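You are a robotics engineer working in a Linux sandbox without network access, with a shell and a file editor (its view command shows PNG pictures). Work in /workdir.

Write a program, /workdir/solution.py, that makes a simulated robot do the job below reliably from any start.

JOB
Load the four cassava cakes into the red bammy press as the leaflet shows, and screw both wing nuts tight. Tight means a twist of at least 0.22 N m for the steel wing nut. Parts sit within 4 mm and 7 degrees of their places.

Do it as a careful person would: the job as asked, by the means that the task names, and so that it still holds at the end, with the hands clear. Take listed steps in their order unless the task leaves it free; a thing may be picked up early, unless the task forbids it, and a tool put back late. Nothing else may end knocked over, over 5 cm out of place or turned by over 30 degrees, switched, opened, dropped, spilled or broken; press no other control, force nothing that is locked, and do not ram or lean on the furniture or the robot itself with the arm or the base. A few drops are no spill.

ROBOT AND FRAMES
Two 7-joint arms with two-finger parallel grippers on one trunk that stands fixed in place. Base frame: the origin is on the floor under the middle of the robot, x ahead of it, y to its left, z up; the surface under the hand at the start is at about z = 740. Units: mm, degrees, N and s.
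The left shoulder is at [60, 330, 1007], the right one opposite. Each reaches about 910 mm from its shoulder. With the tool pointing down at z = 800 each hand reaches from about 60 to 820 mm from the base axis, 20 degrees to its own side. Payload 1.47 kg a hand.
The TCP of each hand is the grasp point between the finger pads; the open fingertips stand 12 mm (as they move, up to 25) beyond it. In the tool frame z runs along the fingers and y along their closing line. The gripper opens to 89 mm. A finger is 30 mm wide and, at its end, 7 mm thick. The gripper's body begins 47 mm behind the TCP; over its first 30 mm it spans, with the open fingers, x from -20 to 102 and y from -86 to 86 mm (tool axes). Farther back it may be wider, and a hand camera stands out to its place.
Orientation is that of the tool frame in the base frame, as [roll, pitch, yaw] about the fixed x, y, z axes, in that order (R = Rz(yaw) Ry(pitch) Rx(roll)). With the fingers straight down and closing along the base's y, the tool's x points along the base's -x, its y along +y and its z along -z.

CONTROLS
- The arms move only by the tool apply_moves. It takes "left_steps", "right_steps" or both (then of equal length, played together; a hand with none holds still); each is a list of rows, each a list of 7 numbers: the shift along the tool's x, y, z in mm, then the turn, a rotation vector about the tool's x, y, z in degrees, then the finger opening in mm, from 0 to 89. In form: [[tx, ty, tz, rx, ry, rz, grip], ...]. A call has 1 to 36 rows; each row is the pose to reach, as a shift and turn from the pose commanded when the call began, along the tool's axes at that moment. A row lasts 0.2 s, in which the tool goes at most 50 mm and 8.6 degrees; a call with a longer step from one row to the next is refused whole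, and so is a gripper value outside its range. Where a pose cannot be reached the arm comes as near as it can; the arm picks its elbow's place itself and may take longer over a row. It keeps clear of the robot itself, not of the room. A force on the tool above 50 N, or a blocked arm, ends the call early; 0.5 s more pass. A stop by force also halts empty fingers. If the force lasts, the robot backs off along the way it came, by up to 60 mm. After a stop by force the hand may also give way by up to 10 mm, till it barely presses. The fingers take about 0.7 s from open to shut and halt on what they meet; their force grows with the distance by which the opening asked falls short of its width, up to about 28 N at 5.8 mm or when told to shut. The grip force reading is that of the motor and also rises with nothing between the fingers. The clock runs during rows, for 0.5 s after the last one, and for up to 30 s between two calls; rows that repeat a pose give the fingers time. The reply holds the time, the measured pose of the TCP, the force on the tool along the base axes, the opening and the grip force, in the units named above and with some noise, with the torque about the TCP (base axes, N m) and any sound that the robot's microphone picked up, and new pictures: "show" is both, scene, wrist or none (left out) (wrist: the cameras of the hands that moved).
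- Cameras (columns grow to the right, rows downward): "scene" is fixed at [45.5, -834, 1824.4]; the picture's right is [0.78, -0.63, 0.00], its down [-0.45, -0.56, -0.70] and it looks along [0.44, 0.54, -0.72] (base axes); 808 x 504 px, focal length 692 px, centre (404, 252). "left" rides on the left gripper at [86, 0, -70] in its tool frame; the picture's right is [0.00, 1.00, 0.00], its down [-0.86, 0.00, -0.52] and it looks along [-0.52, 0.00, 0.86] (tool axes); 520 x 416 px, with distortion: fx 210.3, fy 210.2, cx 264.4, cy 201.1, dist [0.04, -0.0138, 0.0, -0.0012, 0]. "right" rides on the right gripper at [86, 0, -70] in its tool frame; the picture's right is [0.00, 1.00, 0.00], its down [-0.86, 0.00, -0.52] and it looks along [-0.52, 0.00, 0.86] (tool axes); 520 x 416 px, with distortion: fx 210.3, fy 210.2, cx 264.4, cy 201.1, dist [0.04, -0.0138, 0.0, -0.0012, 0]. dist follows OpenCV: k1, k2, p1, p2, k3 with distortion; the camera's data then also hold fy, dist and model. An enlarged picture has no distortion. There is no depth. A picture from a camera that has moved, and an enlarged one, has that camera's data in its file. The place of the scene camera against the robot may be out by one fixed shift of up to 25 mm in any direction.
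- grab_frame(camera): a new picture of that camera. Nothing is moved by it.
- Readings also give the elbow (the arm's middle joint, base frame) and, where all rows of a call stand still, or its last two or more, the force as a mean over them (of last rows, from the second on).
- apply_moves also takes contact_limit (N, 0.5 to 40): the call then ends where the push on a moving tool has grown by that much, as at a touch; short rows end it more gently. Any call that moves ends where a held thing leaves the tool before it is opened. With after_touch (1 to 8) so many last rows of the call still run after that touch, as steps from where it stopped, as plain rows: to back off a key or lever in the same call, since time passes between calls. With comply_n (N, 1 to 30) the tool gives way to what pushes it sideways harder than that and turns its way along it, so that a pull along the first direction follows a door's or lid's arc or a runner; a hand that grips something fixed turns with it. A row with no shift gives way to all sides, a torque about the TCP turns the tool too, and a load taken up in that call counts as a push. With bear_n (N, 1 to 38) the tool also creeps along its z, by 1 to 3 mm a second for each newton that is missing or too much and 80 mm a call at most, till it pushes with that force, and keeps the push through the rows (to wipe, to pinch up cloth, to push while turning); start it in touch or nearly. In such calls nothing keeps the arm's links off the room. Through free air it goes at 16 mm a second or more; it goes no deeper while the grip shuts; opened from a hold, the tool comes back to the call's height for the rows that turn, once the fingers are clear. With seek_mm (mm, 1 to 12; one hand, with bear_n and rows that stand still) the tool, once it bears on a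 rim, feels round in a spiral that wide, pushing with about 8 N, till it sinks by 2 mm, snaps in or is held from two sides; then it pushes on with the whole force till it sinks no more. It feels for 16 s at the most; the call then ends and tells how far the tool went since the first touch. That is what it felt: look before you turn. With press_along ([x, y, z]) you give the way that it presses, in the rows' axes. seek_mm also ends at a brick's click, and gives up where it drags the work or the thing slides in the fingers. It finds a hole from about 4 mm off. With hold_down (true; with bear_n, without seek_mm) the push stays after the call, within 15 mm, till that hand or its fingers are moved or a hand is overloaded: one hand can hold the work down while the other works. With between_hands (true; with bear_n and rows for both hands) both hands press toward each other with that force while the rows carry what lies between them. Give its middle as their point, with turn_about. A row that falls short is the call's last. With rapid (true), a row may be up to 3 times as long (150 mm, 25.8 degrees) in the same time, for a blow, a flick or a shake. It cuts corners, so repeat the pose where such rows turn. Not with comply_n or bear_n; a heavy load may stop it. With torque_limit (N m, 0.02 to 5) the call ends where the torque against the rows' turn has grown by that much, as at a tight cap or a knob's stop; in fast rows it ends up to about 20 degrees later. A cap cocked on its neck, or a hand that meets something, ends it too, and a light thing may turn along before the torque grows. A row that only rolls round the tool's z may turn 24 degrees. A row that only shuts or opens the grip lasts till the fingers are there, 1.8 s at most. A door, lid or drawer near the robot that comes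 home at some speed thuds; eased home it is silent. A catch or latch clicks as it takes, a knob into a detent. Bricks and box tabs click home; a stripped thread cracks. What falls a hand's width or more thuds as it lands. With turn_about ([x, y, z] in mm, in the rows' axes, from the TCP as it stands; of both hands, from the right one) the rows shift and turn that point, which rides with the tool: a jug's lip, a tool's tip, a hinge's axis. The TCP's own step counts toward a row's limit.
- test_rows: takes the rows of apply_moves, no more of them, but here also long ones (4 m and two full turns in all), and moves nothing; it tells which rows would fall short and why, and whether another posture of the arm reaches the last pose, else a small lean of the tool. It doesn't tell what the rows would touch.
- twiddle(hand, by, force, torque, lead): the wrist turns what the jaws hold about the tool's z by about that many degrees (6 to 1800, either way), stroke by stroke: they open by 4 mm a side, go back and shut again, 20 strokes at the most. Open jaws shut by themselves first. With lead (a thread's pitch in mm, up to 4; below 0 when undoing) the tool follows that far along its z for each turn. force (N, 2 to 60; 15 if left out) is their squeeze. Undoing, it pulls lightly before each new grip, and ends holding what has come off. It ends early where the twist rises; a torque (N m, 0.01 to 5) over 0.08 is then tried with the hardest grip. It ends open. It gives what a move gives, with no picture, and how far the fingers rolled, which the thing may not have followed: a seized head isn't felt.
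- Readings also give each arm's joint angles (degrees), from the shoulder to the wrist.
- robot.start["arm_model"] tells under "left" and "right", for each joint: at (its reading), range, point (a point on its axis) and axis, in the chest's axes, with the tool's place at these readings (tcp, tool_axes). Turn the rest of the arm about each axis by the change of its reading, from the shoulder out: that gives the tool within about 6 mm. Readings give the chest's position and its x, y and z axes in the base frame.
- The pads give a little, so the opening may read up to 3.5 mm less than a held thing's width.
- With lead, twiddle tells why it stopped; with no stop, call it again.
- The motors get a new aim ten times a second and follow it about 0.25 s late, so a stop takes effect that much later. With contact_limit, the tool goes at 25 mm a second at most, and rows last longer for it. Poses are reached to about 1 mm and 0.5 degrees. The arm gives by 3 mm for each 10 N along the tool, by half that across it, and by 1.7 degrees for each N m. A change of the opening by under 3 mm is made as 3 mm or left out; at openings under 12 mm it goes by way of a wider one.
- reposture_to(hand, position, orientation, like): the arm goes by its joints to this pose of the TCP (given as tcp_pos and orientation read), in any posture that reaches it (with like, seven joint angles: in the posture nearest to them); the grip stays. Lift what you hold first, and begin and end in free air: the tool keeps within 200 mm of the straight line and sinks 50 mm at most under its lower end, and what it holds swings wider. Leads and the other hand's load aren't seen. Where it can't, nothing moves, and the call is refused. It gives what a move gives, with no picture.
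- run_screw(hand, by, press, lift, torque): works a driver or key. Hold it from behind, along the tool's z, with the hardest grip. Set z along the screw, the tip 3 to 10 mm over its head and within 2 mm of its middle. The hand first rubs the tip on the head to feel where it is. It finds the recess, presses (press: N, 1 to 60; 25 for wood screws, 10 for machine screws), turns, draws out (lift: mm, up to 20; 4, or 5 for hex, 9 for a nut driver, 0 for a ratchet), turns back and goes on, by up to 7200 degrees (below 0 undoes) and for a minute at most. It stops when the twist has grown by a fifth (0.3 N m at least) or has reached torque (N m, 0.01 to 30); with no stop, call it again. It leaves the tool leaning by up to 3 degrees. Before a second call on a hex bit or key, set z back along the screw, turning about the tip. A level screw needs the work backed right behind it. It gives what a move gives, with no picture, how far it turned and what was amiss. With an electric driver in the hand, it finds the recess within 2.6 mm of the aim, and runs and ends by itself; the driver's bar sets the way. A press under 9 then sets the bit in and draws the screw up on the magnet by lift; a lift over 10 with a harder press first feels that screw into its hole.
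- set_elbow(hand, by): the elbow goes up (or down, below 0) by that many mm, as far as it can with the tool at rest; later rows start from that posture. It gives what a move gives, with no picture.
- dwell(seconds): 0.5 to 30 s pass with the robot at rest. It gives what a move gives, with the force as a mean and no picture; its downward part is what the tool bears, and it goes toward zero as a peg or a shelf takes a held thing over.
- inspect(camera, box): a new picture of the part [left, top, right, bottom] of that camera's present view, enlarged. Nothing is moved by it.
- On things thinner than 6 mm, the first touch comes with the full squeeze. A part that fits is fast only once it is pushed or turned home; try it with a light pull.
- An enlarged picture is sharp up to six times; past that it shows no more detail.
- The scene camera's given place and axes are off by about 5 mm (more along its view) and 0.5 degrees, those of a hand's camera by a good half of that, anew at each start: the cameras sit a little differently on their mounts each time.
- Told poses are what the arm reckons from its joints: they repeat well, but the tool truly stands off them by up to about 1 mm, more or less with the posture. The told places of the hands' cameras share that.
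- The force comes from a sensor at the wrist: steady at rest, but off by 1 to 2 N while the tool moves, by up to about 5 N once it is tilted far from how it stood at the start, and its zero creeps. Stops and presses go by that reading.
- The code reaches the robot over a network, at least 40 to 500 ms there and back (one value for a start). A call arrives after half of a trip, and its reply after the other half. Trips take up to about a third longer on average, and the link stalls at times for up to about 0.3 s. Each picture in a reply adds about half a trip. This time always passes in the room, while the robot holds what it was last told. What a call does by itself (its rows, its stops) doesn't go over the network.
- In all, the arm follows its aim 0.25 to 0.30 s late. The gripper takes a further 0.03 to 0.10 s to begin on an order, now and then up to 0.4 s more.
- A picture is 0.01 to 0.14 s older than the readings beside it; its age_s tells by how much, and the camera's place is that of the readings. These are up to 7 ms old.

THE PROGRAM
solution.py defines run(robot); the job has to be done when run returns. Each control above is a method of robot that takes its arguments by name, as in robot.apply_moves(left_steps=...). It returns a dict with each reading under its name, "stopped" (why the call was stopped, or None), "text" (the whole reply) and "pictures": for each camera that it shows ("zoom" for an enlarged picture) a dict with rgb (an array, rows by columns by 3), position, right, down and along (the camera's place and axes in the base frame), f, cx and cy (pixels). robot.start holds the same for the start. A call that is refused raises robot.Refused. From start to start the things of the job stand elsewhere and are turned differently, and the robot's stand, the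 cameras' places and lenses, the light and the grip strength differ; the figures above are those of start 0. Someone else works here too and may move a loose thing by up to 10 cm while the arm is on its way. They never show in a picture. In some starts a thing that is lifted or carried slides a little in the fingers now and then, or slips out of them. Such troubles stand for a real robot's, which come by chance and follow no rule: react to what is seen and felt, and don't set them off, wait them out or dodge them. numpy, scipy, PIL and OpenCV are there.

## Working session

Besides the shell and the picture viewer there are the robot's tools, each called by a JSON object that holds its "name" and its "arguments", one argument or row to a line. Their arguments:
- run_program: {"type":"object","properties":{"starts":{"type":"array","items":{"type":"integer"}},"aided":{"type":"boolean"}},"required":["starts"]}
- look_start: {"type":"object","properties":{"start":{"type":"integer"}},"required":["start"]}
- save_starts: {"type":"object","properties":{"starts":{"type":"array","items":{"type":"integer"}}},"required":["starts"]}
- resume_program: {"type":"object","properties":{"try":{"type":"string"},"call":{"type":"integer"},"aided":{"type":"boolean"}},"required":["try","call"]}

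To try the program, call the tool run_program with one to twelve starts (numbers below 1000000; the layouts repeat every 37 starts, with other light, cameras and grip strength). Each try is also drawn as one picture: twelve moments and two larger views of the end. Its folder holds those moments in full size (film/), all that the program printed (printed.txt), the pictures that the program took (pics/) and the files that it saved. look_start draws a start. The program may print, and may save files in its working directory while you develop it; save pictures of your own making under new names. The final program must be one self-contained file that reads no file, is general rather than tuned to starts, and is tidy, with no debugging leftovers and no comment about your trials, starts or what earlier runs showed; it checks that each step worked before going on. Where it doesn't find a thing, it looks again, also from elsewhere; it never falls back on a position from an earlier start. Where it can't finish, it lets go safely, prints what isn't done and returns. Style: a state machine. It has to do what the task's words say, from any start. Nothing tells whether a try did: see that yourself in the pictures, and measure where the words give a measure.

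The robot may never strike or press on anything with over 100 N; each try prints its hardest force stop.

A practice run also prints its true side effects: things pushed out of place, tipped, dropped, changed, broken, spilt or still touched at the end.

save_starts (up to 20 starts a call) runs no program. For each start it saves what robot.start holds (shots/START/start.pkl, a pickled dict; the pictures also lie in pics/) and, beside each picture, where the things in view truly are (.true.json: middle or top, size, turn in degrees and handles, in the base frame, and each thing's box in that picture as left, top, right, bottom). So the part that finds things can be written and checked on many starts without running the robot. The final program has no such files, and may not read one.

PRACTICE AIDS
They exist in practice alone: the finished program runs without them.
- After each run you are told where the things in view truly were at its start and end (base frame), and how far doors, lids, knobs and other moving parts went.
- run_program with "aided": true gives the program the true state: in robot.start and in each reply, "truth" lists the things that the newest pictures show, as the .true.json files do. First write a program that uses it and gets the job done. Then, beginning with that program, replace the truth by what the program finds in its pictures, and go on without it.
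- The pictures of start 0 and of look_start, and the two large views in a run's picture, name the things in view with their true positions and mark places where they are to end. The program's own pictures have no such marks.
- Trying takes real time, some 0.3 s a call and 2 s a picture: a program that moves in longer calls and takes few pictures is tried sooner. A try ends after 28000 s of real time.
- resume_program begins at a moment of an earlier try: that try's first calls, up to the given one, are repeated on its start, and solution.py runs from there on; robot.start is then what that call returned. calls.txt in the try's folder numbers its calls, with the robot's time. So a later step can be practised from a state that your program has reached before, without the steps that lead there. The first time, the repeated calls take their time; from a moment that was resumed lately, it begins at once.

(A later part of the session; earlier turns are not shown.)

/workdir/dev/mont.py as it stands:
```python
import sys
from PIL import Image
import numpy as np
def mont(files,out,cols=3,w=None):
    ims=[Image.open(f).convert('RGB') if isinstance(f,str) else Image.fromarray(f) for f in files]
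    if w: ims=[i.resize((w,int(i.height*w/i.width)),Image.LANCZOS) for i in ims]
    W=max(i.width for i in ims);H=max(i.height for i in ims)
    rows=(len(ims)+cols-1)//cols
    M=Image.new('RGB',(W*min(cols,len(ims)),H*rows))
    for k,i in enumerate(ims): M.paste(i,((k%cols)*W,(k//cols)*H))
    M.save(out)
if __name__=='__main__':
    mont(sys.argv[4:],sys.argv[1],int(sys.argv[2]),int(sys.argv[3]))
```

```bash
cd /workdir; cat src/c_view.py
```

```text
# ---------------------------------------------------------------- pictures

Fit = namedtuple("Fit", "pose quality count")

# How far a fit may move a thing: along x, y, z (mm) and about them (degrees).
SLIDING = (20, 20, 0.01, 0.01, 0.01, 0.01)
ON_THE_FLAT = (20, 20, 0.01, 0.01, 0.01, 20)
FREELY = (20, 20, 20, 20, 20, 20)


class View:
    """An enlarged hand camera picture: a pinhole camera with its image."""

    def __init__(self, picture, correction=np.zeros(6), screens=()):
        self.picture, self.rgb, self.screens = picture, picture["rgb"], list(screens)
        left, _, right = np.linalg.svd(np.array([picture[k] for k in ("right", "down", "along")]).T)
        self.told = Pose(picture["position"], left @ right)
        self.focal = float(picture["f"])
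        self.centre = np.array([picture["cx"], picture["cy"]]) - 0.5
        self.limits = np.array(self.rgb.shape[1::-1])
        self.correct(correction)
        self._fields = {}

    def correct(self, correction):
        self.camera = self.told @ Pose(correction[:3], turn(correction[3:]))
        self.eye = self.camera.p
        return self

    def project(self, points):
        q = self.camera.local(points)
        return q[..., :2] / np.maximum(q[..., 2:], 1.0) * self.focal + self.centre

    def lift(self, pixels, z):
        """Where the rays through these pixels meet the level z."""
        x = (np.asarray(pixels, float) - self.centre) / self.focal
        rays = np.concatenate([x, np.ones(x.shape[:-1] + (1,))], -1) @ self.camera.R.T
        return self.eye + rays * ((z - self.eye[2]) / np.minimum(rays[..., 2:], -1e-3))

    def contains(self, pixels, margin=2):
        return ((pixels >= margin) & (pixels < self.limits - 1 - margin)).all(-1)

    def scale(self, point):
        """Pixels per mm at this point."""
        return self.focal / max(self.camera.local(point)[2], 30.0)

    def sample(self, image, pixels):
        pixels = np.clip(pixels, -9999, 9999).astype(np.float32)
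        return cv2.remap(image, pixels[..., 0], pixels[..., 1], cv2.INTER_LINEAR)

    def cover(self, solids, pose, grow=0.0):
        """Mask of the pixels that these solids cover."""
        mask = np.zeros(self.rgb.shape[:2], np.uint8)
        for _, corners in solids:
            points = pose(corners)
            points = points[self.camera.local(points)[:, 2] > 10]
            if len(points) > 2:
                hull = cv2.convexHull(np.clip(self.project(points), -9999, 9999).round().astype(np.int32))
                cv2.fillConvexPoly(mask, hull, 1)
                cv2.polylines(mask, [hull], True, 1, min(200, 1 + int(2 * grow * self.scale(points.mean(0)))))
        return mask > 0

    def field(self, name):
        """Smoothed colour and edge images, made when first asked for."""
        if not self._fields:
            soft = cv2.GaussianBlur(self.rgb.astype(np.float32), (0, 0), 1.0)
            tone = np.sqrt(soft + 8) * 20
            gx, gy = (cv2.Sobel(tone, cv2.CV_32F, *d, ksize=3, scale=1 / 8) for d in ((1, 0), (0, 1)))
            power = (gx * gx + gy * gy).sum(2)
            floor = max(1.5, 2.2 * float(np.sqrt(np.percentile(power, 40))))
            double = np.dstack([(gx * gx - gy * gy).sum(2), 2 * (gx * gy).sum(2)])
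            self._fields = {"soft": soft, "tone": tone, "floor": floor, "edge": np.sqrt(power),
                            "grain": double / (power + (1.5 * floor) ** 2)[..., None]}
        return self._fields[name]

    def trace(self, points, tangents):
        """Pixels and image normals of edge points."""
        pixels = self.project(points)
        along = unit(self.project(points + 0.05 * tangents) - pixels)
        return pixels, np.c_[along[:, 1], -along[:, 0]]

    def find_edges(self, pixels, normals, reach):
        """Offset to the best edge along each normal, and whether there is one."""
        steps = np.arange(-reach - 1, reach + 1.01, 0.5)
        lines = pixels[:, None] + steps[None, :, None] * normals[:, None]
        aside = 2 * (normals[:, None, ::-1] * (1, -1))
        left, middle, right = (self.sample(self.field("tone"), lines + k * aside) for k in (-1, 0, 1))
        tone = (left + middle + right) / 3
        slope = np.linalg.norm(tone[:, 2:] - tone[:, :-2], axis=2)
        crossing = np.linalg.norm(right - left, axis=2)[:, 2:-2] / 4
        before, here, after = slope[:, :-2], slope[:, 1:-1], slope[:, 2:]
        steps, floor = steps[2:-2], 0.65 * self.field("floor")
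        peaks = (here >= before) & (here >= after) & (here > floor) & (crossing < 0.55 * here)
        merit = peaks * np.minimum(here, 8 * floor) * np.exp(-(steps / reach) ** 2)
        rows, best = np.arange(len(pixels)), merit.argmax(1)
        a, b, c = before[rows, best], here[rows, best], after[rows, best]
        return steps[best] + np.clip(0.25 * (a - c) / (a - 2 * b + c - 1e-6), -0.25, 0.25), merit[rows, best] > 0

    def visible(self, shape, pose, screens=()):
        points, tangents = shape.outline(pose, self.eye, self.screens + list(screens))
        inside = self.contains(self.project(pose(points)), 4)
        return points[inside], tangents[inside]

    def search(self, shape, poses, radius, screens=(), keep=3):
        """Slides each pose over a level disc and gives the best matches of the outline."""
        middle = poses[0](shape.middle)
        step = max(1.0, 1.3 / self.scale(middle), radius / 22)
        grain = cv2.GaussianBlur(self.field("grain"), (0, 0), 0.45 * step * self.scale(middle))
        shifts, matches = disc(radius, step), []
        for pose in poses:
            points, tangents = self.visible(shape, pose, screens)
            if len(points) < 12:
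                continue
            thin = slice(None, None, 1 + len(points) // 130)
            points, tangents = pose(points[thin]), tangents[thin] @ pose.R.T
            want = doubled(self.trace(points, tangents)[1]).astype(np.float32)
            x, y, z = ((shifts @ self.camera.R).T[..., None].astype(np.float32)
                       + self.camera.local(points).T[:, None].astype(np.float32))
            columns, rows = (value / z * self.focal + float(centre) for value, centre in zip((x, y), self.centre))
            scores = cv2.remap(grain, columns, rows, cv2.INTER_LINEAR).reshape(len(shifts), -1) @ want.ravel() / len(want)
            matches.append((scores.max(), pose.shifted(shifts[scores.argmax()])))
        return [pose for _, pose in sorted(matches, key=lambda m: -m[0])[:keep]]

    def fit(self, shape, start, freedom=ON_THE_FLAT, screens=(), frame=np.eye(3), reaches=(1.6, 1.0, 0.7)):
        """Draws the outline onto the picture's edges; freedom counts along the frame's axes."""
        middle, freedom = start(shape.middle), np.array(freedom, float)
        scale = self.scale(middle)

        def moved(x):
            R = turn(frame @ (x[3:] * freedom[3:]))
            return Pose(middle + frame @ (x[:3] * freedom[:3]) + R @ (start.p - middle), R @ start.R)

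        x = np.zeros(6)
        for reach in (*reaches, None):
            pose = moved(x)
            points, tangents = self.visible(shape, pose, screens)
            if len(points) < 12:
                return Fit(pose, 0.0, 0)
            pixels, normals = self.trace(pose(points), tangents @ pose.R.T)
            offsets, good = self.find_edges(pixels, normals, max(2.0, round((reach or 0.7) * scale)))
            if reach is None or good.sum() < 8:
                return Fit(pose, float(np.mean(good & (np.abs(offsets) < max(0.9, 0.4 * scale)))), len(points))
            edges = pixels + offsets[:, None] * normals
            noise = max(0.5, 0.2 * scale)
            for _ in range(4):
                def misses(y):
                    return ((self.project(moved(y)(points[good])) - edges[good]) * normals[good]).sum(1) / noise
                miss = misses(x)
                slopes = np.array([(misses(x + 1e-3 * e) - miss) / 1e-3 for e in np.eye(6)]).T
                weights = 0.25 / (1 + miss ** 2)
                x = x - np.linalg.solve(slopes.T @ (slopes * weights[:, None]) + np.eye(6),
                                        slopes.T @ (miss * weights) + x)

    def locate(self, shape, poses, radius, freedom=ON_THE_FLAT, screens=(), frame=np.eye(3)):
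        fits = [self.fit(shape, pose, freedom, screens, frame) for pose in self.search(shape, poses, radius, screens)]
        return max(fits, key=lambda f: f.quality, default=Fit(poses[0], 0.0, 0))


def doubled(normals):
    """Directions as double angles, so that an edge matches whichever side is the brighter."""
    return np.c_[normals[:, 0] ** 2 - normals[:, 1] ** 2, 2 * normals[:, 0] * normals[:, 1]]
```

```bash
cd /workdir; cat src/d_world.py
```

```text
# ---------------------------------------------------------------- what stands on the table

COUNT = {"ring": 4, "cake": 4, "plunger": 4, "bar": 1, "nut": 2}
SMALL = ("ring", "cake", "plunger", "nut")
# The leans of its axis at which a part can lie when it has fallen over.
FALLEN = {"ring": (90,), "cake": (90,), "plunger": (90, 111), "nut": (90,)}
GOOD_FIT = 0.55

CELL = 3.0
MAP = np.stack(np.meshgrid(np.arange(150, 1080, CELL), np.arange(-990, 690, CELL), 0.0, indexing="ij"), -1)[:, :, 0]


def top_view(views, test, z):
    """A map of the level z: the share of views whose colour there passes the test (NaN: unseen)."""
    votes, seen = np.zeros(MAP.shape[:2]), np.zeros(MAP.shape[:2])
    for view in views:
        pixels, soft = view.project(MAP + z * UP), view.field("soft") + 4
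        colours = soft[::4, ::4].reshape(-1, 3)
        grey = np.median(colours[np.ptp(colours, axis=1) / colours.max(1) < 0.3], axis=0)
        inside = view.contains(pixels)
        votes += inside * test(*np.moveaxis(view.sample(soft / grey.astype(np.float32), pixels), -1, 0))
        seen += inside
    return np.where(seen > 0, votes / np.maximum(seen, 1), np.nan)


def best_rectangle(image, half_length, half_width, angles):
    """The pose of the rectangle that best fits a patch of a map, and how well it does."""
    image = np.nan_to_num(image, nan=0.3).astype(np.float32)
    reach = int((np.hypot(half_length, half_width) + 20) / CELL)
    line = np.arange(-reach, reach + 1) * CELL
    grid = np.stack(np.meshgrid(line, line, 0.0, indexing="ij"), -1)[:, :, 0]

    def match(angle):
        outside = (np.abs(grid @ about_z(angle))[..., :2] - (half_length, half_width)).max(-1)
        inner = np.clip(0.5 - outside / CELL, 0, 1) * (outside > -20)
        band = np.clip(0.5 + outside / CELL, 0, 1) * (outside < 14)
        scores = cv2.filter2D(image, -1, (inner / inner.sum() - band / band.sum()).astype(np.float32))
        return scores.max(), angle, np.unravel_index(scores.argmax(), scores.shape)

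    rough = max(match(angle) for angle in angles)[1]
    score, angle, cell = max(match(angle) for angle in rough + np.arange(-2.5, 2.6, 0.5))
    return Pose(MAP[cell] + TABLE * UP, about_z(angle)), score


def drain_holes(view, press):
    """The drain holes that a picture shows: their places on the press and their pixels."""
    red, scale = cv2.GaussianBlur(view.rgb[..., 0], (0, 0), 0.6), view.scale(press.p)
    darkness = (1 - red / (cv2.medianBlur(red, 2 * int(5 * scale) + 1) + 1.0)).astype(np.float32)
    spots = np.minimum(cv2.GaussianBlur(darkness, (0, 0), 0.6 * scale), 0.25)
    shifts, places, pixels = disc(13, 0.6), [], []
    for seat in SEATS:
        holes = toward(np.arange(0.0, 360, 60)) * DRAIN_RADIUS + (seat, 0, PLATE_TOP - TABLE)
        shift = shifts[view.sample(spots, view.project(press(holes) + shifts[:, None])).sum(1).argmax()]
        found = []
        for hole in holes:
            pixel, reach = view.project(press(hole) + shift), int(3.6 * view.scale(press(hole))) + 1
            if view.contains(pixel, reach + 1):
                u, v = pixel.round().astype(int) - reach
                patch = darkness[v:v + 2 * reach + 1, u:u + 2 * reach + 1]
                weights = np.clip(patch / max(patch.max(), 1e-3) - 0.35, 0, 0.4)
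                if patch.max() > 0.2 and weights.sum() - weights[1:-1, 1:-1].sum() < 0.1:
                    found.append((hole, np.tensordot(np.indices(patch.shape)[::-1], weights, 2) / weights.sum() + (u, v)))
        if len(found) >= 4:
            places += [hole for hole, _ in found]
            pixels += [pixel for _, pixel in found]
    return np.array(places), np.array(pixels)


class Part:
    """A ring, cake, plunger, bar or nut; slot is its place in the press once it sits there."""

    def __init__(self, kind, pose, sharpness=0.0):
        self.kind, self.shape, self.pose = kind, SHAPES[kind], pose
        self.sharpness, self.slot, self.last_view = sharpness, None, None

    @property
    def middle(self):
        return self.pose(self.shape.middle)

    @property
    def upright(self):
        return self.pose.lean < 25


class World:
    """The press, the tray, the leaflet and the parts, as the pictures have shown them."""

    def __init__(self):
        self.fixtures, self.parts = {}, []

    @property
    def press(self):
        return self.fixtures["press"]

    def loose(self, kind=None):
        return [part for part in self.parts if part.slot is None and kind in (None, part.kind)]

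    def seated(self, kind):
        return {part.slot: part for part in self.parts if part.kind == kind and part.slot is not None}

    def missing(self):
        return [kind for kind, count in COUNT.items() if sum(p.kind == kind for p in self.parts) < count]

    def bodies(self, without=None):
        return ([(SHAPES[name], pose) for name, pose in self.fixtures.items()]
                + [(part.shape, part.pose) for part in self.parts if part is not without])

    def screens(self, point, without=None, but=()):
        """What may hide things near this point."""
        return [(shape, pose) for shape, pose in self.bodies(without)
                if shape not in but and flat_distance(pose(shape.middle), point) < shape.size + 90]

    def floor(self, point):
        tray = self.fixtures.get("tray")
        return TRAY_FLOOR if tray and np.abs(tray.local(point)[:2]).max() < TRAY_HALF else TABLE

    def distance(self, points, limit, without=None):
        """Distance of each point from the nearest thing over the table, up to the limit."""
        flat = points.reshape(-1, 3)
        result = np.full(len(flat), float(limit))
        low = np.flatnonzero(flat[:, 2] < STUD_TOP + 30 + limit)
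        for shape, pose in self.bodies(without):
            corners = pose(shape.corners)
            near = low if corners[:, 2].max() < STUD_TOP + 30 else np.arange(len(flat))
            for axis in (1, 0, 2):
                values = flat[near, axis]
                near = near[(values > corners[:, axis].min() - limit) & (values < corners[:, axis].max() + limit)]
            if len(near):
                result[near] = np.minimum(result[near], shape.distance(pose.local(flat[near]), limit))
        return result.reshape(points.shape[:-1])

    def find_large_things(self, views):
        """Finds the press, the tray, the leaflet and a loose bar by colour and size."""
        def refined(name, pose):
            fits = [view.locate(SHAPES[name], [pose], 6, screens=self.screens(pose.p, but=[SHAPES[name]]))
                    for view in views if len(view.visible(SHAPES[name], pose)[0]) > 30]
            fits = [fit for fit in fits if fit.quality > GOOD_FIT and fit.pose.gap(pose)[0] < 10]
            return max(fits, key=lambda fit: fit.quality * fit.count).pose if fits else pose

        if "press" not in self.fixtures:
            red = top_view(views, lambda r, g, b: r > 1.5 * np.maximum(g, b), PLATE_TOP - 2)
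            pose, score = best_rectangle(red, *PLATE_HALF, np.arange(0, 180, 4.0))
            if score < 0.5:
                return
            self.fixtures["press"] = refined("press", pose)
        on_table = flat_norm(MAP - self.press.p) < 640

        blue = top_view(views, lambda r, g, b: b > 1.5 * r, TRAY_TOP - 3) * on_table
        pose, score = best_rectangle(blue, TRAY_HALF, TRAY_HALF, np.arange(0, 90, 4.0))
        if score > 0.4:
            self.fixtures["tray"] = refined("tray", pose)

        white = top_view(views, lambda r, g, b: np.minimum(r, b) > 1.3, TABLE) * on_table
        pose, score = best_rectangle(white, LEAFLET_WIDTH / 2, 7, np.arange(-150, -30, 4.0))
        if score > 0.3:
            self.fixtures["leaflet"] = refined("leaflet", pose @ Pose([0, -7, 0]))

        if not self.seated("bar"):
            self.parts = [part for part in self.parts if part.kind != "bar"]
            brown = top_view(views, lambda r, g, b: r > 1.12 * g, TABLE + 15) * on_table
            brown[(np.abs(self.press.local(MAP)[..., :2]) < np.add(PLATE_HALF, 6)).all(-1)] = 0
            pose, score = best_rectangle(brown, 172, 18, np.arange(0, 180, 4.0))
            if score > 0.5:
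                self.parts.append(Part("bar", refined("bar", pose)))

    def rest_poses(self, kind, at, fallen):
        shape, floor = SHAPES[kind], self.floor(at)
        if fallen:
            turns = range(0, 180 if kind in ("ring", "cake") else 360, 15)
            return [shape.resting(about_z(a) @ turn([lean, 0, 0]), at, floor) for lean in FALLEN[kind] for a in turns]
        return [shape.resting(about_z(a), at, floor) for a in (range(0, 180, 15) if kind == "nut" else [0])]

    def recognise(self, view, kind, poses, radius, without=None):
        """The best fit of a loose part near these poses; its quality is 0 if the colour is wrong."""
        shape = SHAPES[kind]
        if poses[0].lean > 25:
            freedom = (20, 20, 0.5, 4, 4, 20)
        else:
            freedom = ON_THE_FLAT if kind in ("nut", "bar") else SLIDING
        screens = self.screens(poses[0].p, without)
        fit = view.locate(shape, poses, radius, freedom, screens)
        whole = len(shape.outline(fit.pose, view.eye)[0])
        covered = view.cover(shape.solids, fit.pose)
        if fit.count < 0.4 * whole or not covered.any():
            return fit._replace(quality=0.0)
        red, _, blue = np.median(view.field("soft")[covered], axis=0) + 4
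        low, high = {"plunger": (1.35, 9), "cake": (0.85, 1.6), "nut": (0.6, 1.45)}.get(kind, (0, 99))
        return fit if low < red / blue < high else fit._replace(quality=0.0)

    def clutter(self, view):
        """Mask of the edges in a picture that belong to nothing known."""
        mask = view.field("edge") > max(6.0, 2.6 * view.field("floor"))
        for shape, pose in view.screens:
            mask &= ~view.cover(shape.solids, pose, 4)
        for shape, pose in self.bodies():
            mask &= ~view.cover(shape.solids[1:] if shape is SHAPES["tray"] else shape.solids, pose, 3.5)
        return mask

    def observe(self, view):
        """Brings the loose parts up to date: those that are there, gone or new in this view."""
        doubted = []
        for part in self.loose():
            pixels = view.project(part.pose(part.shape.corners))
            if view.contains(pixels).mean() < 0.45 and not view.contains(view.project(part.middle)):
                continue
            fit = self.recognise(view, part.kind, [part.pose], 5, without=part)
            if fit.quality > GOOD_FIT:
                part.last_view = view
                sharpness = view.scale(part.middle) * fit.quality * np.sqrt(fit.count)
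                if sharpness > 0.7 * part.sharpness or fit.pose.gap(part.pose)[0] > 2:
                    part.pose, part.sharpness = fit.pose, sharpness
            elif part.kind != "bar" and view.contains(pixels).all() and fit.count > 40:
                doubted.append(part)
        self.parts = [part for part in self.parts if part not in doubted]
        self.find_small_things(view)
        clutter = self.clutter(view)
        self.parts += [part for part in doubted
                       if clutter[view.cover(part.shape.solids, part.pose, 1)].mean() > 0.12]

    def find_small_things(self, view):
        """Tries the outline of each small part on each patch of unexplained edges."""
        tried = []
        for _ in range(24):
            mask = self.clutter(view).astype(np.uint8)
            count, labels = cv2.connectedComponents(cv2.dilate(mask, np.ones((7, 7), np.uint8)))
            for label in range(1, count):
                rows, columns = np.nonzero((labels == label) & (mask > 0))
                spots = view.lift(np.c_[columns, rows], TABLE + 18)
                at = (spots.min(0) + spots.max(0)) / 2
                size = flat_norm(spots - at).max()
                if (not 7 < size < 110 or len(spots) < 30 * view.scale(at) ** 2
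                        or flat_distance(at, self.press.p) > 620
                        or any(flat_distance(at, old) < 3 for old in tried)):
                    continue
                tried.append(at)
                if self.identify(view, at, size):
                    break
            else:
                return

    def identify(self, view, at, size):
        rounds = [([("ring", False), ("cake", False), ("plunger", False)], 0.78),
                  ([("nut", False), ("nut", True)], GOOD_FIT),
                  ([(kind, True) for kind in ("ring", "cake", "plunger") if kind in self.missing()], 0.7)]
        fits = []
        for trials, needed in rounds:
            for kind, fallen in trials:
                radius = max(12, size - 8) if kind == "nut" else max(22, size)
                fit = self.recognise(view, kind, self.rest_poses(kind, at, fallen), radius)
                part = Part(kind, fit.pose, view.scale(at) * fit.quality * np.sqrt(fit.count))
                if self.distance(part.middle[None], 12)[0] > 4:
                    fits.append((fit.quality, part))
            good = [(quality * part.sharpness, part) for quality, part in fits if quality > needed]
            if good:
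                part = max(good, key=lambda pair: pair[0])[1]
                part.last_view = view
                self.parts.append(part)
                return True
        return False
```

```bash
cd /workdir; cat src/e_hand.py
```

```text
# ---------------------------------------------------------------- the arms

class Trouble(Exception):
    """A step did not work out; the job looks again and goes on from what it then sees."""


def tool_axes(yaw, tilt):
    """Fingers down with the camera trailing the heading yaw; tilt leans the fingers toward it."""
    return about_z(yaw) @ turn(np.multiply.outer(tilt, [0.0, -1.0, 0.0])) @ np.diag([-1.0, 1.0, -1.0])


def straight(start, end, step):
    """Poses along the straight way from one pose to another, at most step mm apart."""
    vector = turn_vector(start.R.T @ end.R)
    count = int(max(np.linalg.norm(end.p - start.p) / step, np.linalg.norm(vector) / min(step, 7))) + 1
    return [Pose(start.p + (end.p - start.p) * s, start.R @ turn(vector * s)) for s in np.arange(1, count + 1) / count]


class Hand:
    """One arm with its gripper and camera."""

    def __init__(self, robot, name, readings, world):
        self.robot, self.name, self.readings, self.world = robot, name, readings, world
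        self.side = 1 if name == "left" else -1
        self.shoulder = np.add(readings["chest position"], (60, 330 * self.side, 0))
        self.asked = min(89.0, self.read("opening"))
        self.correction, self.calibrated = np.zeros(6), False
        place = self.shoulder + (240, 230 * self.side, 70)
        self.parking = Pose(place, tool_axes(heading(place - self.shoulder) + 60 * self.side, 0.0))

    def read(self, name):
        return self.readings[f"{self.name}_{name}"]

    @property
    def pose(self):
        return Pose(self.read("tcp_pos"), Rotation.from_euler("xyz", self.read("orientation"), degrees=True).as_matrix())

    def command(self, control, **arguments):
        reply = getattr(self.robot, control)(**arguments)
        self.readings.update(reply)
        return reply

    # Reach

    def twist_of(self, positions, axes):
        """The tool's yaw against the arm's bearing, 0 to 360 over the range of the last joint."""
        return self.side * (heading(axes[..., 1]) - 90 - heading(positions - self.shoulder)) % 360

    @property
    def twist(self):
        joint = 180 + self.read("joint angles")[6]
        return joint + wrap(self.twist_of(self.pose.p, self.pose.R) - joint)

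    def slack(self, positions, axes):
        """How far tool poses lie inside the arm's range, in mm or degrees; below 0 is outside."""
        z = axes[..., 2]
        wrist = positions - 247 * z - self.shoulder
        outward = toward(heading(wrist))
        forearm = outward
        for _ in range(3):
            inward = unit(dot(forearm, z)[..., None] * z - forearm)
            arm = wrist + 76 * inward
            length = np.linalg.norm(arm, axis=-1)
            drop = (np.arccos(np.clip((length ** 2 + 351 ** 2 - 298 ** 2) / (2 * 351 * length), -1, 1))
                    + np.radians(12.7) - np.arcsin(arm[..., 2] / length))[..., None]
            forearm = toward(heading(arm)) * np.cos(drop) - UP * np.sin(drop)
        return np.minimum.reduce([
            638 - length, flat_norm(arm) - 190, flat_norm(wrist + self.shoulder) - 290,
            3 * (angle_between(axes[..., 0], inward) - 10), 3 * (angle_between(z, forearm) - 18),
            angle_between(inward, outward) - 85])

    def gaps(self, positions, axes, opening, without=None, load=None):
        """For each tool pose, the free room round each point of the hand and of its load."""
        points, room = hand_points(round(opening))
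        if load is not None:
            points, room = np.vstack([points, load]), np.r_[room, np.zeros(len(load))]
        cloud = positions[:, None] + points @ np.swapaxes(axes, 1, 2)
        return self.world.distance(cloud, 26, without) - room, cloud[..., 2] - TABLE - room

    # Moving

    def follow(self, poses, **options):
        """Moves through the poses; gives the reason if the robot stopped on the way."""
        poses = list(poses)
        while poses:
            here, rows = self.pose, [np.zeros(6)]
            while poses and len(rows) <= 36:
                row = np.r_[here.local(poses[0].p), turn_vector(here.R.T @ poses[0].R)]
                if len(rows) > 1 and (np.linalg.norm(row[3:]) > 150 or np.linalg.norm(row[3:] - rows[-1][3:]) > 8.5):
                    break
                rows.append(row)
                poses.pop(0)
            steps = [[*map(float, row), float(self.asked)] for row in rows[1:]]
            stopped = self.command("apply_moves", **{f"{self.name}_steps": steps}, **options)["stopped"]
            if stopped:
                return stopped
        return None

    def go(self, poses):
        """Follows the poses through free air and checks that it has arrived."""
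        stopped = self.follow([*poses, poses[-1]])
        distance, angle = self.pose.gap(poses[-1])
        if stopped or distance > 5 or angle > 3:
            raise Trouble(stopped or f"the {self.name} arm fell {distance:.0f} mm and {angle:.0f} degrees short")

    def go_straight(self, goal, step=20):
        self.go(straight(self.pose, goal, step))

    def settle(self, goal, tolerance=0.35):
        """Takes out what is left of the level distance to the goal."""
        for _ in range(3):
            if flat_distance(self.pose.p, goal.p) > tolerance:
                self.go([goal])

    def lower(self, goal, force, step=1.5):
        """Goes down gently until it is at the goal or meets this force; gives what is left."""
        self.follow(straight(self.pose, goal, step), contact_limit=force)
        return self.pose.p[2] - goal.p[2]

    def set_opening(self, opening):
        self.asked = float(np.clip(opening, 0, 89))
        self.follow([self.pose])

    def travel(self, goal, opening=None, without=None, load=None):
        """Rises, swings round the shoulder as low as is safe, and sinks to the goal."""
        opening = self.asked if opening is None else opening
        start = self.pose
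        way = self.way(start, goal, max(opening, self.asked), without, load)
        rise = straight(start, way[0], 20) + way[:1] if way[0].p[2] > start.p[2] + 1 else []
        if rise and opening != self.asked:
            self.go(rise)
            rise = []
        self.asked = opening
        sink = way[-1:] + straight(way[-1], goal, 20) if way[-1].p[2] > goal.p[2] + 1 else []
        self.go(rise + way + sink)

    def way(self, start, goal, opening, without, load):
        def described(pose, twist):
            offset = pose.p - self.shoulder
            yaw = heading(offset) + self.side * twist
            tilt = np.degrees(np.arctan2(pose.axis @ toward(yaw), -pose.axis[2]))
            return np.r_[heading(offset), flat_norm(offset), twist, tilt, turn_vector(tool_axes(yaw, tilt).T @ pose.R)]

        a, b = described(start, self.twist), described(goal, self.twist_of(goal.p, goal.R))
        least = min(0.0, self.slack(start.p, start.R), self.slack(goal.p, goal.R)) - 2
        fine = np.linspace(0, 1, 400)[:, None]
        timings = (fine, np.minimum(1, 2 * fine), np.maximum(0, 2 * fine - 1))
        options = sorted((z + 0.2 * bulge + 8 * timing, z, bulge, timing)
                         for z in np.arange(min(start.p[2], goal.p[2]), 1150, 12)
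                         for bulge in (0, 80, 170) for timing in range(3))
        shapes = {}
        for _, z, bulge, timing in options:
            if (bulge, timing) not in shapes:
                values = a + (b - a) * np.hstack([fine, fine, np.tile(timings[timing], 5)])
                radius = values[:, 1:2] - bulge * np.sin(np.pi * fine)
                shapes[bulge, timing] = (self.shoulder + toward(values[:, 0]) * radius,
                                         tool_axes(values[:, 0] + self.side * values[:, 2], values[:, 3]) @ turn(values[:, 4:]))
            positions, axes = shapes[bulge, timing]
            positions[:, 2] = np.linspace(max(z, start.p[2]), max(z, goal.p[2]), len(fine))
            turned = np.linalg.norm(np.diff(axes, axis=0), axis=(1, 2)) / np.radians(6.5) / np.sqrt(2)
            progress = np.r_[0, np.cumsum(np.maximum(np.linalg.norm(np.diff(positions, axis=0), axis=1) / 32, turned))]
            rows = np.searchsorted(progress, np.linspace(0, progress[-1], int(progress[-1]) + 2)).clip(max=len(fine) - 1)
            positions, axes = positions[rows], axes[rows]
            if self.slack(positions, axes).min() > least:
                around, above = self.gaps(positions, axes, opening, without, load)
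                if around.min() > 11 and above.min() > 50:
                    return [Pose(p, R) for p, R in zip(positions, axes)]
        raise Trouble(f"the {self.name} arm has no free way")

    def untangle(self):
        """Brings the joints back to their usual posture, at the parking place."""
        orientation = Rotation.from_matrix(self.parking.R).as_euler("xyz", degrees=True)
        self.command("reposture_to", hand=self.name, position=self.parking.p.tolist(),
                     orientation=orientation.tolist(), like=[-44.0, -8.0, 0.0, 110.0, 0.0, 78.0, -120.0])

    def park(self):
        if self.pose.gap(self.parking)[0] > 10:
            self.travel(self.parking)
        if np.abs(self.read("joint angles"))[[2, 4]].max() > 60:
            self.untangle()

    # Looking

    def view(self, box):
        reply = self.robot.inspect(camera=self.name, box=[int(value) for value in box])
        fingers = Shape(finger_solids(self.read("opening")) + PALM)
        return View(reply["pictures"]["zoom"], self.correction, [(fingers, self.pose)])

    def look(self, point, radius):
        """An enlarged picture of what lies within the radius of this point."""
        there = (self.pose @ Pose(CAMERA_PLACE, CAMERA_AXES)).local(point)
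        half = np.array([5, 4]) * np.clip(round(radius * CAMERA_FOCAL / there[2] / 4), 9, 52)
        centre = np.clip((there[:2] / there[2] * CAMERA_FOCAL + CAMERA_CENTRE).round(), half, CAMERA_SIZE - half)
        return self.view([*(centre - half), *(centre + half)])

    def viewpoint(self, point, distance, twists, slant=20):
        """The easiest pose from which the camera sees the point that far off the tool's axis."""
        twists, tilts = (grid.ravel() for grid in np.meshgrid(twists, np.arange(-30.0, 31, 10)))
        axes = tool_axes(heading(point - self.shoulder) + self.side * twists, tilts)
        positions = point - axes @ (CAMERA_PLACE + distance * turn([0, -slant, 0]) @ UP)
        around, above = self.gaps(positions, axes, self.asked)
        slack = self.slack(positions, axes)
        costs = np.abs(tilts) + np.maximum(0, 25 - slack) + 0.05 * np.abs(self.twist_of(positions, axes) - self.twist)
        costs[(slack < 0) | (around.min(1) < 12) | (above.min(1) < 55)] = np.inf
        best = costs.argmin()
        return Pose(positions[best], axes[best]) if np.isfinite(costs[best]) else None

    def calibrate(self, trust):
        """Finds how the camera sits on the hand, from the press's drain holes seen from three sides.

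        The press's pose is fitted along, within trust (mm) of where it was thought to be.
        """
        press, sightings = self.world.press, []
        point = press([np.clip(press.local(self.shoulder)[0] - 20, -1, 1) * 33, 0, PLATE_TOP - TABLE])
        for first in (20, 100, 180, 260):
            pose = self.viewpoint(point, 200, np.arange(first, first + 51, 10.0)) if len(sightings) < 3 else None
            if pose:
                self.travel(pose)
                view = self.look(point, 110)
                places, pixels = drain_holes(view, press)
                sightings += [(view, places, pixels)] * (len(places) >= 9)
        if not sightings:
            return

        def moved(x):
            return Pose(press.p + (x[6], x[7], 0), about_z(x[8]) @ press.R)

        def misses(x):
            found = [(view.correct(x[:6]).project(moved(x)(places)) - pixels).ravel() for view, places, pixels in sightings]
            return np.concatenate([*found, 0.7 * x / (4, 4, 4, 0.5, 0.5, 0.5, trust, trust, trust / 8)])

        x = least_squares(misses, np.zeros(9), loss="soft_l1", f_scale=0.5).x
        if np.median(np.abs(misses(x))) < 1:
            self.correction, self.calibrated = x[:6], True
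            self.world.fixtures["press"] = moved(x)
```

```bash
cd /workdir; cat src/f_plan.py; cat solution.py dev/harness.py dev/lib.py
```

```text
# ---------------------------------------------------------------- planning

# Of an upright part: the height of the grip on it, the least height of the fingertips, its width.
HOLD = {"ring": (24, 10, 51), "cake": (17, 9, 42), "plunger": (31, 17, 22), "bar": (11, 2, 34), "nut": (16.5, 4, 39.5)}
# In the press: the height of a part's foot, of the rim that it has to pass, and of the lowest fingertip.
FOOT = {"ring": PLATE_TOP, "cake": PLATE_TOP, "plunger": 782.0, "bar": 822.0, "nut": 846.6}
RIM = {"ring": RIM_TOP, "cake": 796.0, "plunger": 796.0, "bar": STUD_TOP, "nut": STUD_TOP}
FINGER_FLOOR = {"ring": 769.0, "cake": 798.0, "plunger": 798.0, "bar": 823.0, "nut": 842.0}
TILTS = (0, 10, -10, 20, -20, 30, -30, 38, -38, 45, -45)
ALL_ROUND = np.arange(0.0, 360.0, 10.0)
HOVER = 70.0

Hold = namedtuple("Hold", "cost point across width lowest steepest square")
Grip = namedtuple("Grip", "cost tool width square")
Goal = namedtuple("Goal", "cost pose turns slot")
Move = namedtuple("Move", "cost hand part width opening pick place slot")


def grip_pose(point, yaw, tilt, lowest, width):
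    """The tool pose whose pads close on the point with their lowest corner at this height."""
    R = tool_axes(yaw, float(tilt))
    sine, cosine, height = abs(R[2, 0]), -R[2, 2], point[2] - lowest
    behind = max(min(5, height / (sine + cosine)), (height - PAD_HALF * sine) / cosine)
    aside = PAD_HALF - (height - behind * cosine) / sine if tilt else 0.0
    return Pose(point + (behind - fingertip(width)) * R[:, 2] + aside * np.sign(R[2, 0]) * R[:, 0], R)


def lowest_finger(tool, width):
    return tool([(x, 0, fingertip(width)) for x in (-PAD_HALF, PAD_HALF)])[:, 2].min()


def stood_up(pose, rest=0.0):
    """The pose turned about its foot, the shortest way, until it leans by no more than the rest."""
    return pose.turned(turn(unit(np.cross(pose.axis, UP)) * max(0.0, pose.lean - rest)), pose.p)


def holds(kind, pose):
    """Where the fingers can close on a part that lies at this pose."""
    if pose.lean < 25:
        height, lowest, width = HOLD[kind]
        if kind == "bar":
            return [Hold(x / 4, (side * x, 0, height), (0, -side, 0), width, lowest, 40, True)
                    for x in (30, 50, 70) for side in (1, -1)]
        found = [Hold(0, (0, 0, height), (1, 0, 0), width, lowest, 45, True)]
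        if kind == "nut":
            found += [Hold(20 + abs(angle), (0, 0, 8), toward(90.0 + angle), 18, 2, 30, True) for angle in (0, 15, -15)]
        return found
    if kind != "nut":
        height, lowest, width = {"ring": (18, 12, 51), "cake": (11, 9, 42), "plunger": (33, 2, 22)}[kind]
        return [Hold(0, (0, 0, height), np.cross(UP, pose.R[2]), width, lowest, 45, True)]
    found, corners = [], SHAPES["nut"].corners * (1, 0, 1)
    for angle, cost, steepest in ((0, 0, 45), (17, 30, 45), (33, 25, 45), (50, 35, 30), (70, 50, 20), (90, 40, 10)):
        for side in (1, -1) if 0 < angle < 90 else (1,):
            across = turn([0, side * angle, 0])[:, 0]
            span = corners @ across
            ends = [corners[np.abs(span - end) < 0.1].mean(0) for end in (span.min(), span.max())]
            found.append(Hold(cost, np.mean(ends, axis=0), across, np.ptp(span), 1.5, steepest, angle == 0))
    return found


def grips(kind, pose):
    """Ways to hold a part, the cheapest first. By a square grip it can be stood up or set in."""
    found, foot = [], pose(SHAPES[kind].corners)[:, 2].min()
    ways = (-90,) if kind == "bar" or (pose.lean < 25 and kind != "nut") else (-90, 90)
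    for hold, way, tilt in product(holds(kind, pose), ways, TILTS):
        if abs(tilt) <= hold.steepest:
            yaw = heading(pose.R @ hold.across) + way
            tool = grip_pose(pose(hold.point), yaw, tilt, foot + hold.lowest, hold.width)
            for shift in (0, 8, -8) if abs(tilt) <= 10 and hold.steepest > 20 and kind != "bar" else (0,):
                found.append(Grip(hold.cost + 0.5 * abs(tilt) + 2.5 * abs(shift),
                                  pose.inverse() @ tool.shifted(shift * toward(yaw)), hold.width, hold.square))
    return sorted((grip for grip in found if kind != "bar" or sees_hole(pose @ grip.tool, pose)), key=lambda grip: grip.cost)


def sees_hole(tool, bar):
    """Whether the hand's camera sees the bar out to beyond its nearer hole."""
    end = bar((np.sign(bar.local(tool.p)[0]) * (STUDS[1] + 14), 0, 18))
    there = (tool @ Pose(CAMERA_PLACE, CAMERA_AXES)).local(end)
    return there[2] > 0 and there[1] / there[2] * CAMERA_FOCAL + CAMERA_CENTRE[1] > 15


class Planner:
    """Chooses the hand, the grip and the goal for the next part."""

    def __init__(self, world, hands):
        self.world, self.hands = world, hands
        self.spoilt, self.known = [], {}

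    def slot_pose(self, kind, slot):
        ring = self.world.seated("ring").get(slot) if kind in ("cake", "plunger") else None
        place = ring.pose.p if ring else self.world.press(({"bar": (0,), "nut": STUDS}.get(kind, SEATS)[slot], 0, 0))
        return Pose([place[0], place[1], FOOT[kind]], self.world.press.R)

    def free_slots(self, kind):
        return [slot for slot in range(COUNT[kind]) if slot not in self.world.seated(kind)]

    def stances(self, hand, tool, pivot, turns, opening, without=None):
        """The tool pose turned round a pivot: what each turn costs (inf if it cannot be), and the poses."""
        key = (hand.name, np.r_[tool.p, pivot, 100 * tool.R.ravel(), len(turns), opening].round().tobytes())
            positions, axes = pivot + about_z(turns) @ (tool.p - pivot), about_z(turns) @ tool.R
            slack = np.minimum(hand.slack(positions, axes), hand.slack(positions + 105 * UP, axes))
            costs = np.where(slack > 0, 0.4 * np.maximum(0, 25 - slack), np.inf)
            reached = np.flatnonzero(slack > 0)
            if len(reached):
                around, above = hand.gaps(positions[reached], axes[reached], opening, without)
                costs[reached] += np.sqrt((np.maximum(0, 8 - around) ** 2).sum(1))
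                costs[reached[(around.min(1) < 1.2) | (above.min(1) < 0.5)]] = np.inf
            for pose in self.spoilt:
                costs += 40 * ((flat_norm(positions - pose.p) < 25) & (angle_between(axes[..., 0], pose.R[:, 0]) < 28))
            self.known[key] = costs, positions, axes

    def best_move(self, part, pose, goals):
        """The cheapest move of a part that lies at this pose to one of goals(grip)."""
        best = None
        turns = ALL_ROUND if pose.lean < 25 and part.kind not in ("nut", "bar") else np.zeros(1)
        key = np.r_[pose.p, pose.R.ravel()].tobytes()
            self.known[key] = grips(part.kind, pose)
        for grip in self.known[key]:
            if best and grip.cost + 15 > best.cost:
                break
            targets = goals(grip)
            for hand in self.hands if targets else ():
                for gap, cost in ((7, 0), (4, 15)):
                    picks = self.stances(hand, pose @ grip.tool, pose.p, turns, grip.width + 2 * gap, part)
                    if np.isfinite(picks[0]).any():
                        break
                else:
                    continue
                twists = hand.twist_of(*picks[1:])
                starts = grip.cost + cost + picks[0] + 0.02 * np.abs(twists - hand.twist)
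                for goal in targets:
                    places = self.stances(hand, goal.pose @ grip.tool, goal.pose.p, goal.turns, grip.width + 8, part)
                    totals = (starts[:, None] + goal.cost + places[0]
                              + 0.05 * np.abs(twists[:, None] - hand.twist_of(*places[1:])))
                    i, j = np.unravel_index(totals.argmin(), totals.shape)
                    if totals[i, j] < (best.cost if best else np.inf):
                        best = Move(totals[i, j], hand, part, grip.width, grip.width + 2 * gap,
                                    Pose(picks[1][i], picks[2][i]), Pose(places[1][j], places[2][j]), goal.slot)
        return best

    def slot_goal(self, kind, slot, grip):
        pose = self.slot_pose(kind, slot)
        lift = max(0.0, FINGER_FLOOR[kind] - lowest_finger(pose @ grip.tool, grip.width))
        steep = angle_between(grip.tool.axis, -UP) > 31 and kind != "bar"
        return Goal(np.inf if steep else 0, pose.raised(lift), np.array([0.0, 180.0]) if kind == "bar" else ALL_ROUND, slot)

    def table_goal(self, part, R, spot, grip, turns=ALL_ROUND, cost=0.0):
        pose = part.shape.resting(R, spot, self.world.floor(spot))
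        lift = max(0.0, self.world.floor(spot) + 1.5 - lowest_finger(pose @ grip.tool, grip.width))
        return Goal(cost + lift, pose.raised(lift), turns, None)

    def spots(self, part, near):
        """Open places on the table, the best first."""
        grid = disc(480, 30) + self.world.press.p + 12 * UP
        grid = grid[(grid[:, 0] > 340) & (grid[:, 0] < self.world.press.p[0] + 120)]
        room = self.world.distance(grid, 110, part)
        reach = np.min([flat_norm(grid - hand.shoulder) for hand in self.hands], axis=0)
        costs = (0.4 * (110 - room) + 0.03 * (flat_norm(grid - near) + flat_norm(grid - self.world.press.p))
                 + 0.1 * np.maximum(0, np.abs(reach - 500) - 80))
        chosen = []
        for index in np.argsort(costs):
            if room[index] > part.shape.size + 12 and all(flat_distance(grid[index], s) > 70 for _, s in chosen):
                chosen.append((costs[index], grid[index]))
        return chosen[:20]

    def onward(self, part, pose, spots):
        """The move that sets an upright part in, or that stands a fallen one up."""
        def goals(grip):
            if pose.lean < 25:
                return [self.slot_goal(part.kind, slot, grip) for slot in self.free_slots(part.kind)]
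            options = [(rest, stood_up(pose, rest).R) for rest in (0, 8, 15, 22)]
            options = [(rest, R) for rest, R in options if angle_between(R @ grip.tool.axis, -UP) < 47]
            return [self.table_goal(part, R, spot, grip, cost=cost + 1.5 * rest)
                    for rest, R in options[:2] for cost, spot in spots if grip.square]

        return self.best_move(part, pose, goals)

    def detour(self, part):
        """A move to another place on the table from which the part can go on."""
        fallback = None
        for cost, spot in self.spots(part, part.middle):
            if flat_distance(spot, part.middle) < 40 and part.upright:
                continue
            moves = []
            for angle in [0.0] if part.upright else np.arange(0.0, 360.0, 30.0):
                R = about_z(angle) @ part.pose.R
                turns = ALL_ROUND if part.upright else np.zeros(1)
                move = self.best_move(part, part.pose, lambda grip: [self.table_goal(part, R, spot, grip, turns)])
                after = move and self.onward(part, move.place @ move.pick.inverse() @ part.pose, [(0, spot)])
                fallback = fallback or move
                if after:
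                    moves.append(move._replace(cost=move.cost + after.cost))
            if moves:
                return min(moves, key=lambda move: move.cost)
        return fallback

    def plan(self, kind):
        """The next move that brings a part of this kind nearer to its place, if there is one."""
        self.known = {}
        parts, slots = self.world.loose(kind), self.free_slots(kind)
        moves = [[self.best_move(part, part.pose, lambda grip: [self.slot_goal(kind, slot, grip)])
                  if part.upright else None for slot in slots] for part in parts]
        costs = np.array([[move.cost if move else 500 for move in row] for row in moves])
        chosen = [moves[i][j] for i, j in zip(*linear_sum_assignment(costs)) if moves[i][j]]
        if chosen:
            return min(chosen, key=lambda move: move.cost + 0.02 * flat_distance(move.pick.p, move.hand.pose.p))
        for part in parts:
            move = None if part.upright else self.onward(part, part.pose, self.spots(part, part.middle)[:5])
            move = move or (self.detour(part) if kind != "bar" else None)
            if move:
                return move
        return self.make_room(parts)

    def make_room(self, parts):
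        """A move that takes a neighbour away from a part that no grip fits."""
        for part in parts:
            for other in sorted(self.world.loose(), key=lambda p: flat_distance(p.middle, part.middle))[1:4]:
                if other.kind != "bar" and flat_distance(other.middle, part.middle) < part.shape.size + 80:
                    far = [spot for _, spot in self.spots(other, other.middle) if flat_distance(spot, part.middle) > 150]
                    move = self.best_move(other, other.pose, lambda grip: [
                        self.table_goal(other, other.pose.R, spot, grip) for spot in far[:5]])
                    if move:
                        return move
        return None


import sys; sys.path.insert(0,'/workdir/dev')
from harness import *
sources(globals(),'e')
def run(robot):
    robot=Spy(robot); world=World(); rd=dict(robot.start)
    hands={n:Hand(robot,n,rd,world) for n in('left','right')}
    views={'left':[],'right':[]}; seen={}
    PTS={'left':[(470,260),(770,220)],'right':[(480,-130),(780,-170),(720,-540),(460,-520)]}
    hands['right'].park()
    for n in('left','right'):
        h=hands[n]
        for p in PTS[n]:
            h.travel(h.viewpoint(np.array([*p,TABLE]),420,[18.,25.],10))
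            for box in ([10,15,270,223],[250,15,510,223]):
                views[n].append(h.view(box))
                for t in robot.seen: seen[t['name']+str(t['centre'])]=t
        if n=='left': h.park()
    world.find_large_things(views['left']+views['right'])
    print('press',world.press.p,heading(world.press.R[:,0]))
    for n,tr in(('right',8),('left',0.7)):
        h=hands[n]; h.calibrate(tr); h.park()
        print(n,h.calibrated,h.correction,world.press.p,round(heading(world.press.R[:,0]),2))
    robot.grab_frame(camera='scene')
    for t in robot.seen: seen[t['name']+str(t['centre'])]=t
    pickle.dump(([(v.picture,hands[n].correction,v.screens[0][1].p,v.screens[0][1].R) for n in views for v in views[n]],(world.press.p,world.press.R),list(seen.values())),open('survey.pkl','wb'))
    print('real',time.time()-robot.t0,robot.real)
"""dev only: wraps the robot, logs calls, exposes truth"""
import glob,time,pickle,sys,traceback
import numpy as np
np.set_printoptions(precision=2,suppress=True,linewidth=220)
def sources(ns,upto='z'):
    for f in sorted(glob.glob('/workdir/src/*.py')):
        if f.split('/')[-1][0]<=upto: exec(compile(open(f).read(),f,'exec'),ns)
class Spy:
    def __init__(s,robot):
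        s._r=robot; s.start=robot.start; s.Refused=robot.Refused; s.n=0; s.f=open('log.txt','w',buffering=1); s.truth={}; s.t0=time.time(); s.real=0
    def log(s,*a): print(f'[{s.n}]',*a,file=s.f)
    def __getattr__(s,name):
        fn=getattr(s._r,name)
        def call(**kw):
            t=time.time(); r=fn(**kw); s.real+=time.time()-t; s.n+=1
            h='left' if ('left_steps' in kw or kw.get('hand')=='left' or kw.get('camera')=='left') else 'right'
            if 'truth' in r: s.seen=r['truth']
            o={k:v for k,v in kw.items() if not k.endswith('_steps') and k not in('hand','camera')}
            if name=='inspect': s.log(h[0],'inspect',kw['box']); return r
            n=len(kw.get(h+'_steps',[])); g=kw[h+'_steps'][-1][6] if n else ''
            if h+'_tcp_pos' in r:
                s.log(h[0],name[:5],n,o or '',f"t{r['clock']:.0f}",r[h+'_tcp_pos'],r[h+'_orientation'],'F',r[h+'_force'],'op',g and round(g,1),r[h+'_opening'],r[h+'_gripper_force'],'q',[round(a) for a in r[h+'_joint angles']],(r.get('stopped') or '')[:150], *(['SOUND',r[k]] for k in r if 'sound' in k))
            if name in('twiddle','run_screw') or 'seek_mm' in kw: s.log('   ',{k:v for k,v in r.items() if not k.startswith(('left','right','chest','pictures','text','truth'))},'T',r[h+'_torque'])
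            return r
        return call
import glob,json,pickle,sys,time
import numpy as np
from PIL import Image
np.set_printoptions(precision=2,suppress=True,linewidth=200)
for _f in sorted(glob.glob('/workdir/src/*.py')): exec(compile(open(_f).read(),_f,'exec'))
sys.path.insert(0,'/workdir/dev')
from mont import mont
def load(path):
    path=path[:-4] if path.endswith('.png') else path
    d=json.load(open(path+'.json')); d['rgb']=np.array(Image.open(path+'.png').convert('RGB')); return d
def overlay(v,shape,pose,im=None,col=(0,255,0),k=1,screens=()):
    im=cv2.resize(v.rgb,None,fx=k,fy=k,interpolation=cv2.INTER_CUBIC) if im is None else im
    P,_=v.visible(shape,pose,screens)
    for u in (v.project(pose(P))+.5)*k-.5: cv2.circle(im,(int(u[0]*16),int(u[1]*16)),14,col,-1,cv2.LINE_AA,4)
    return im
```

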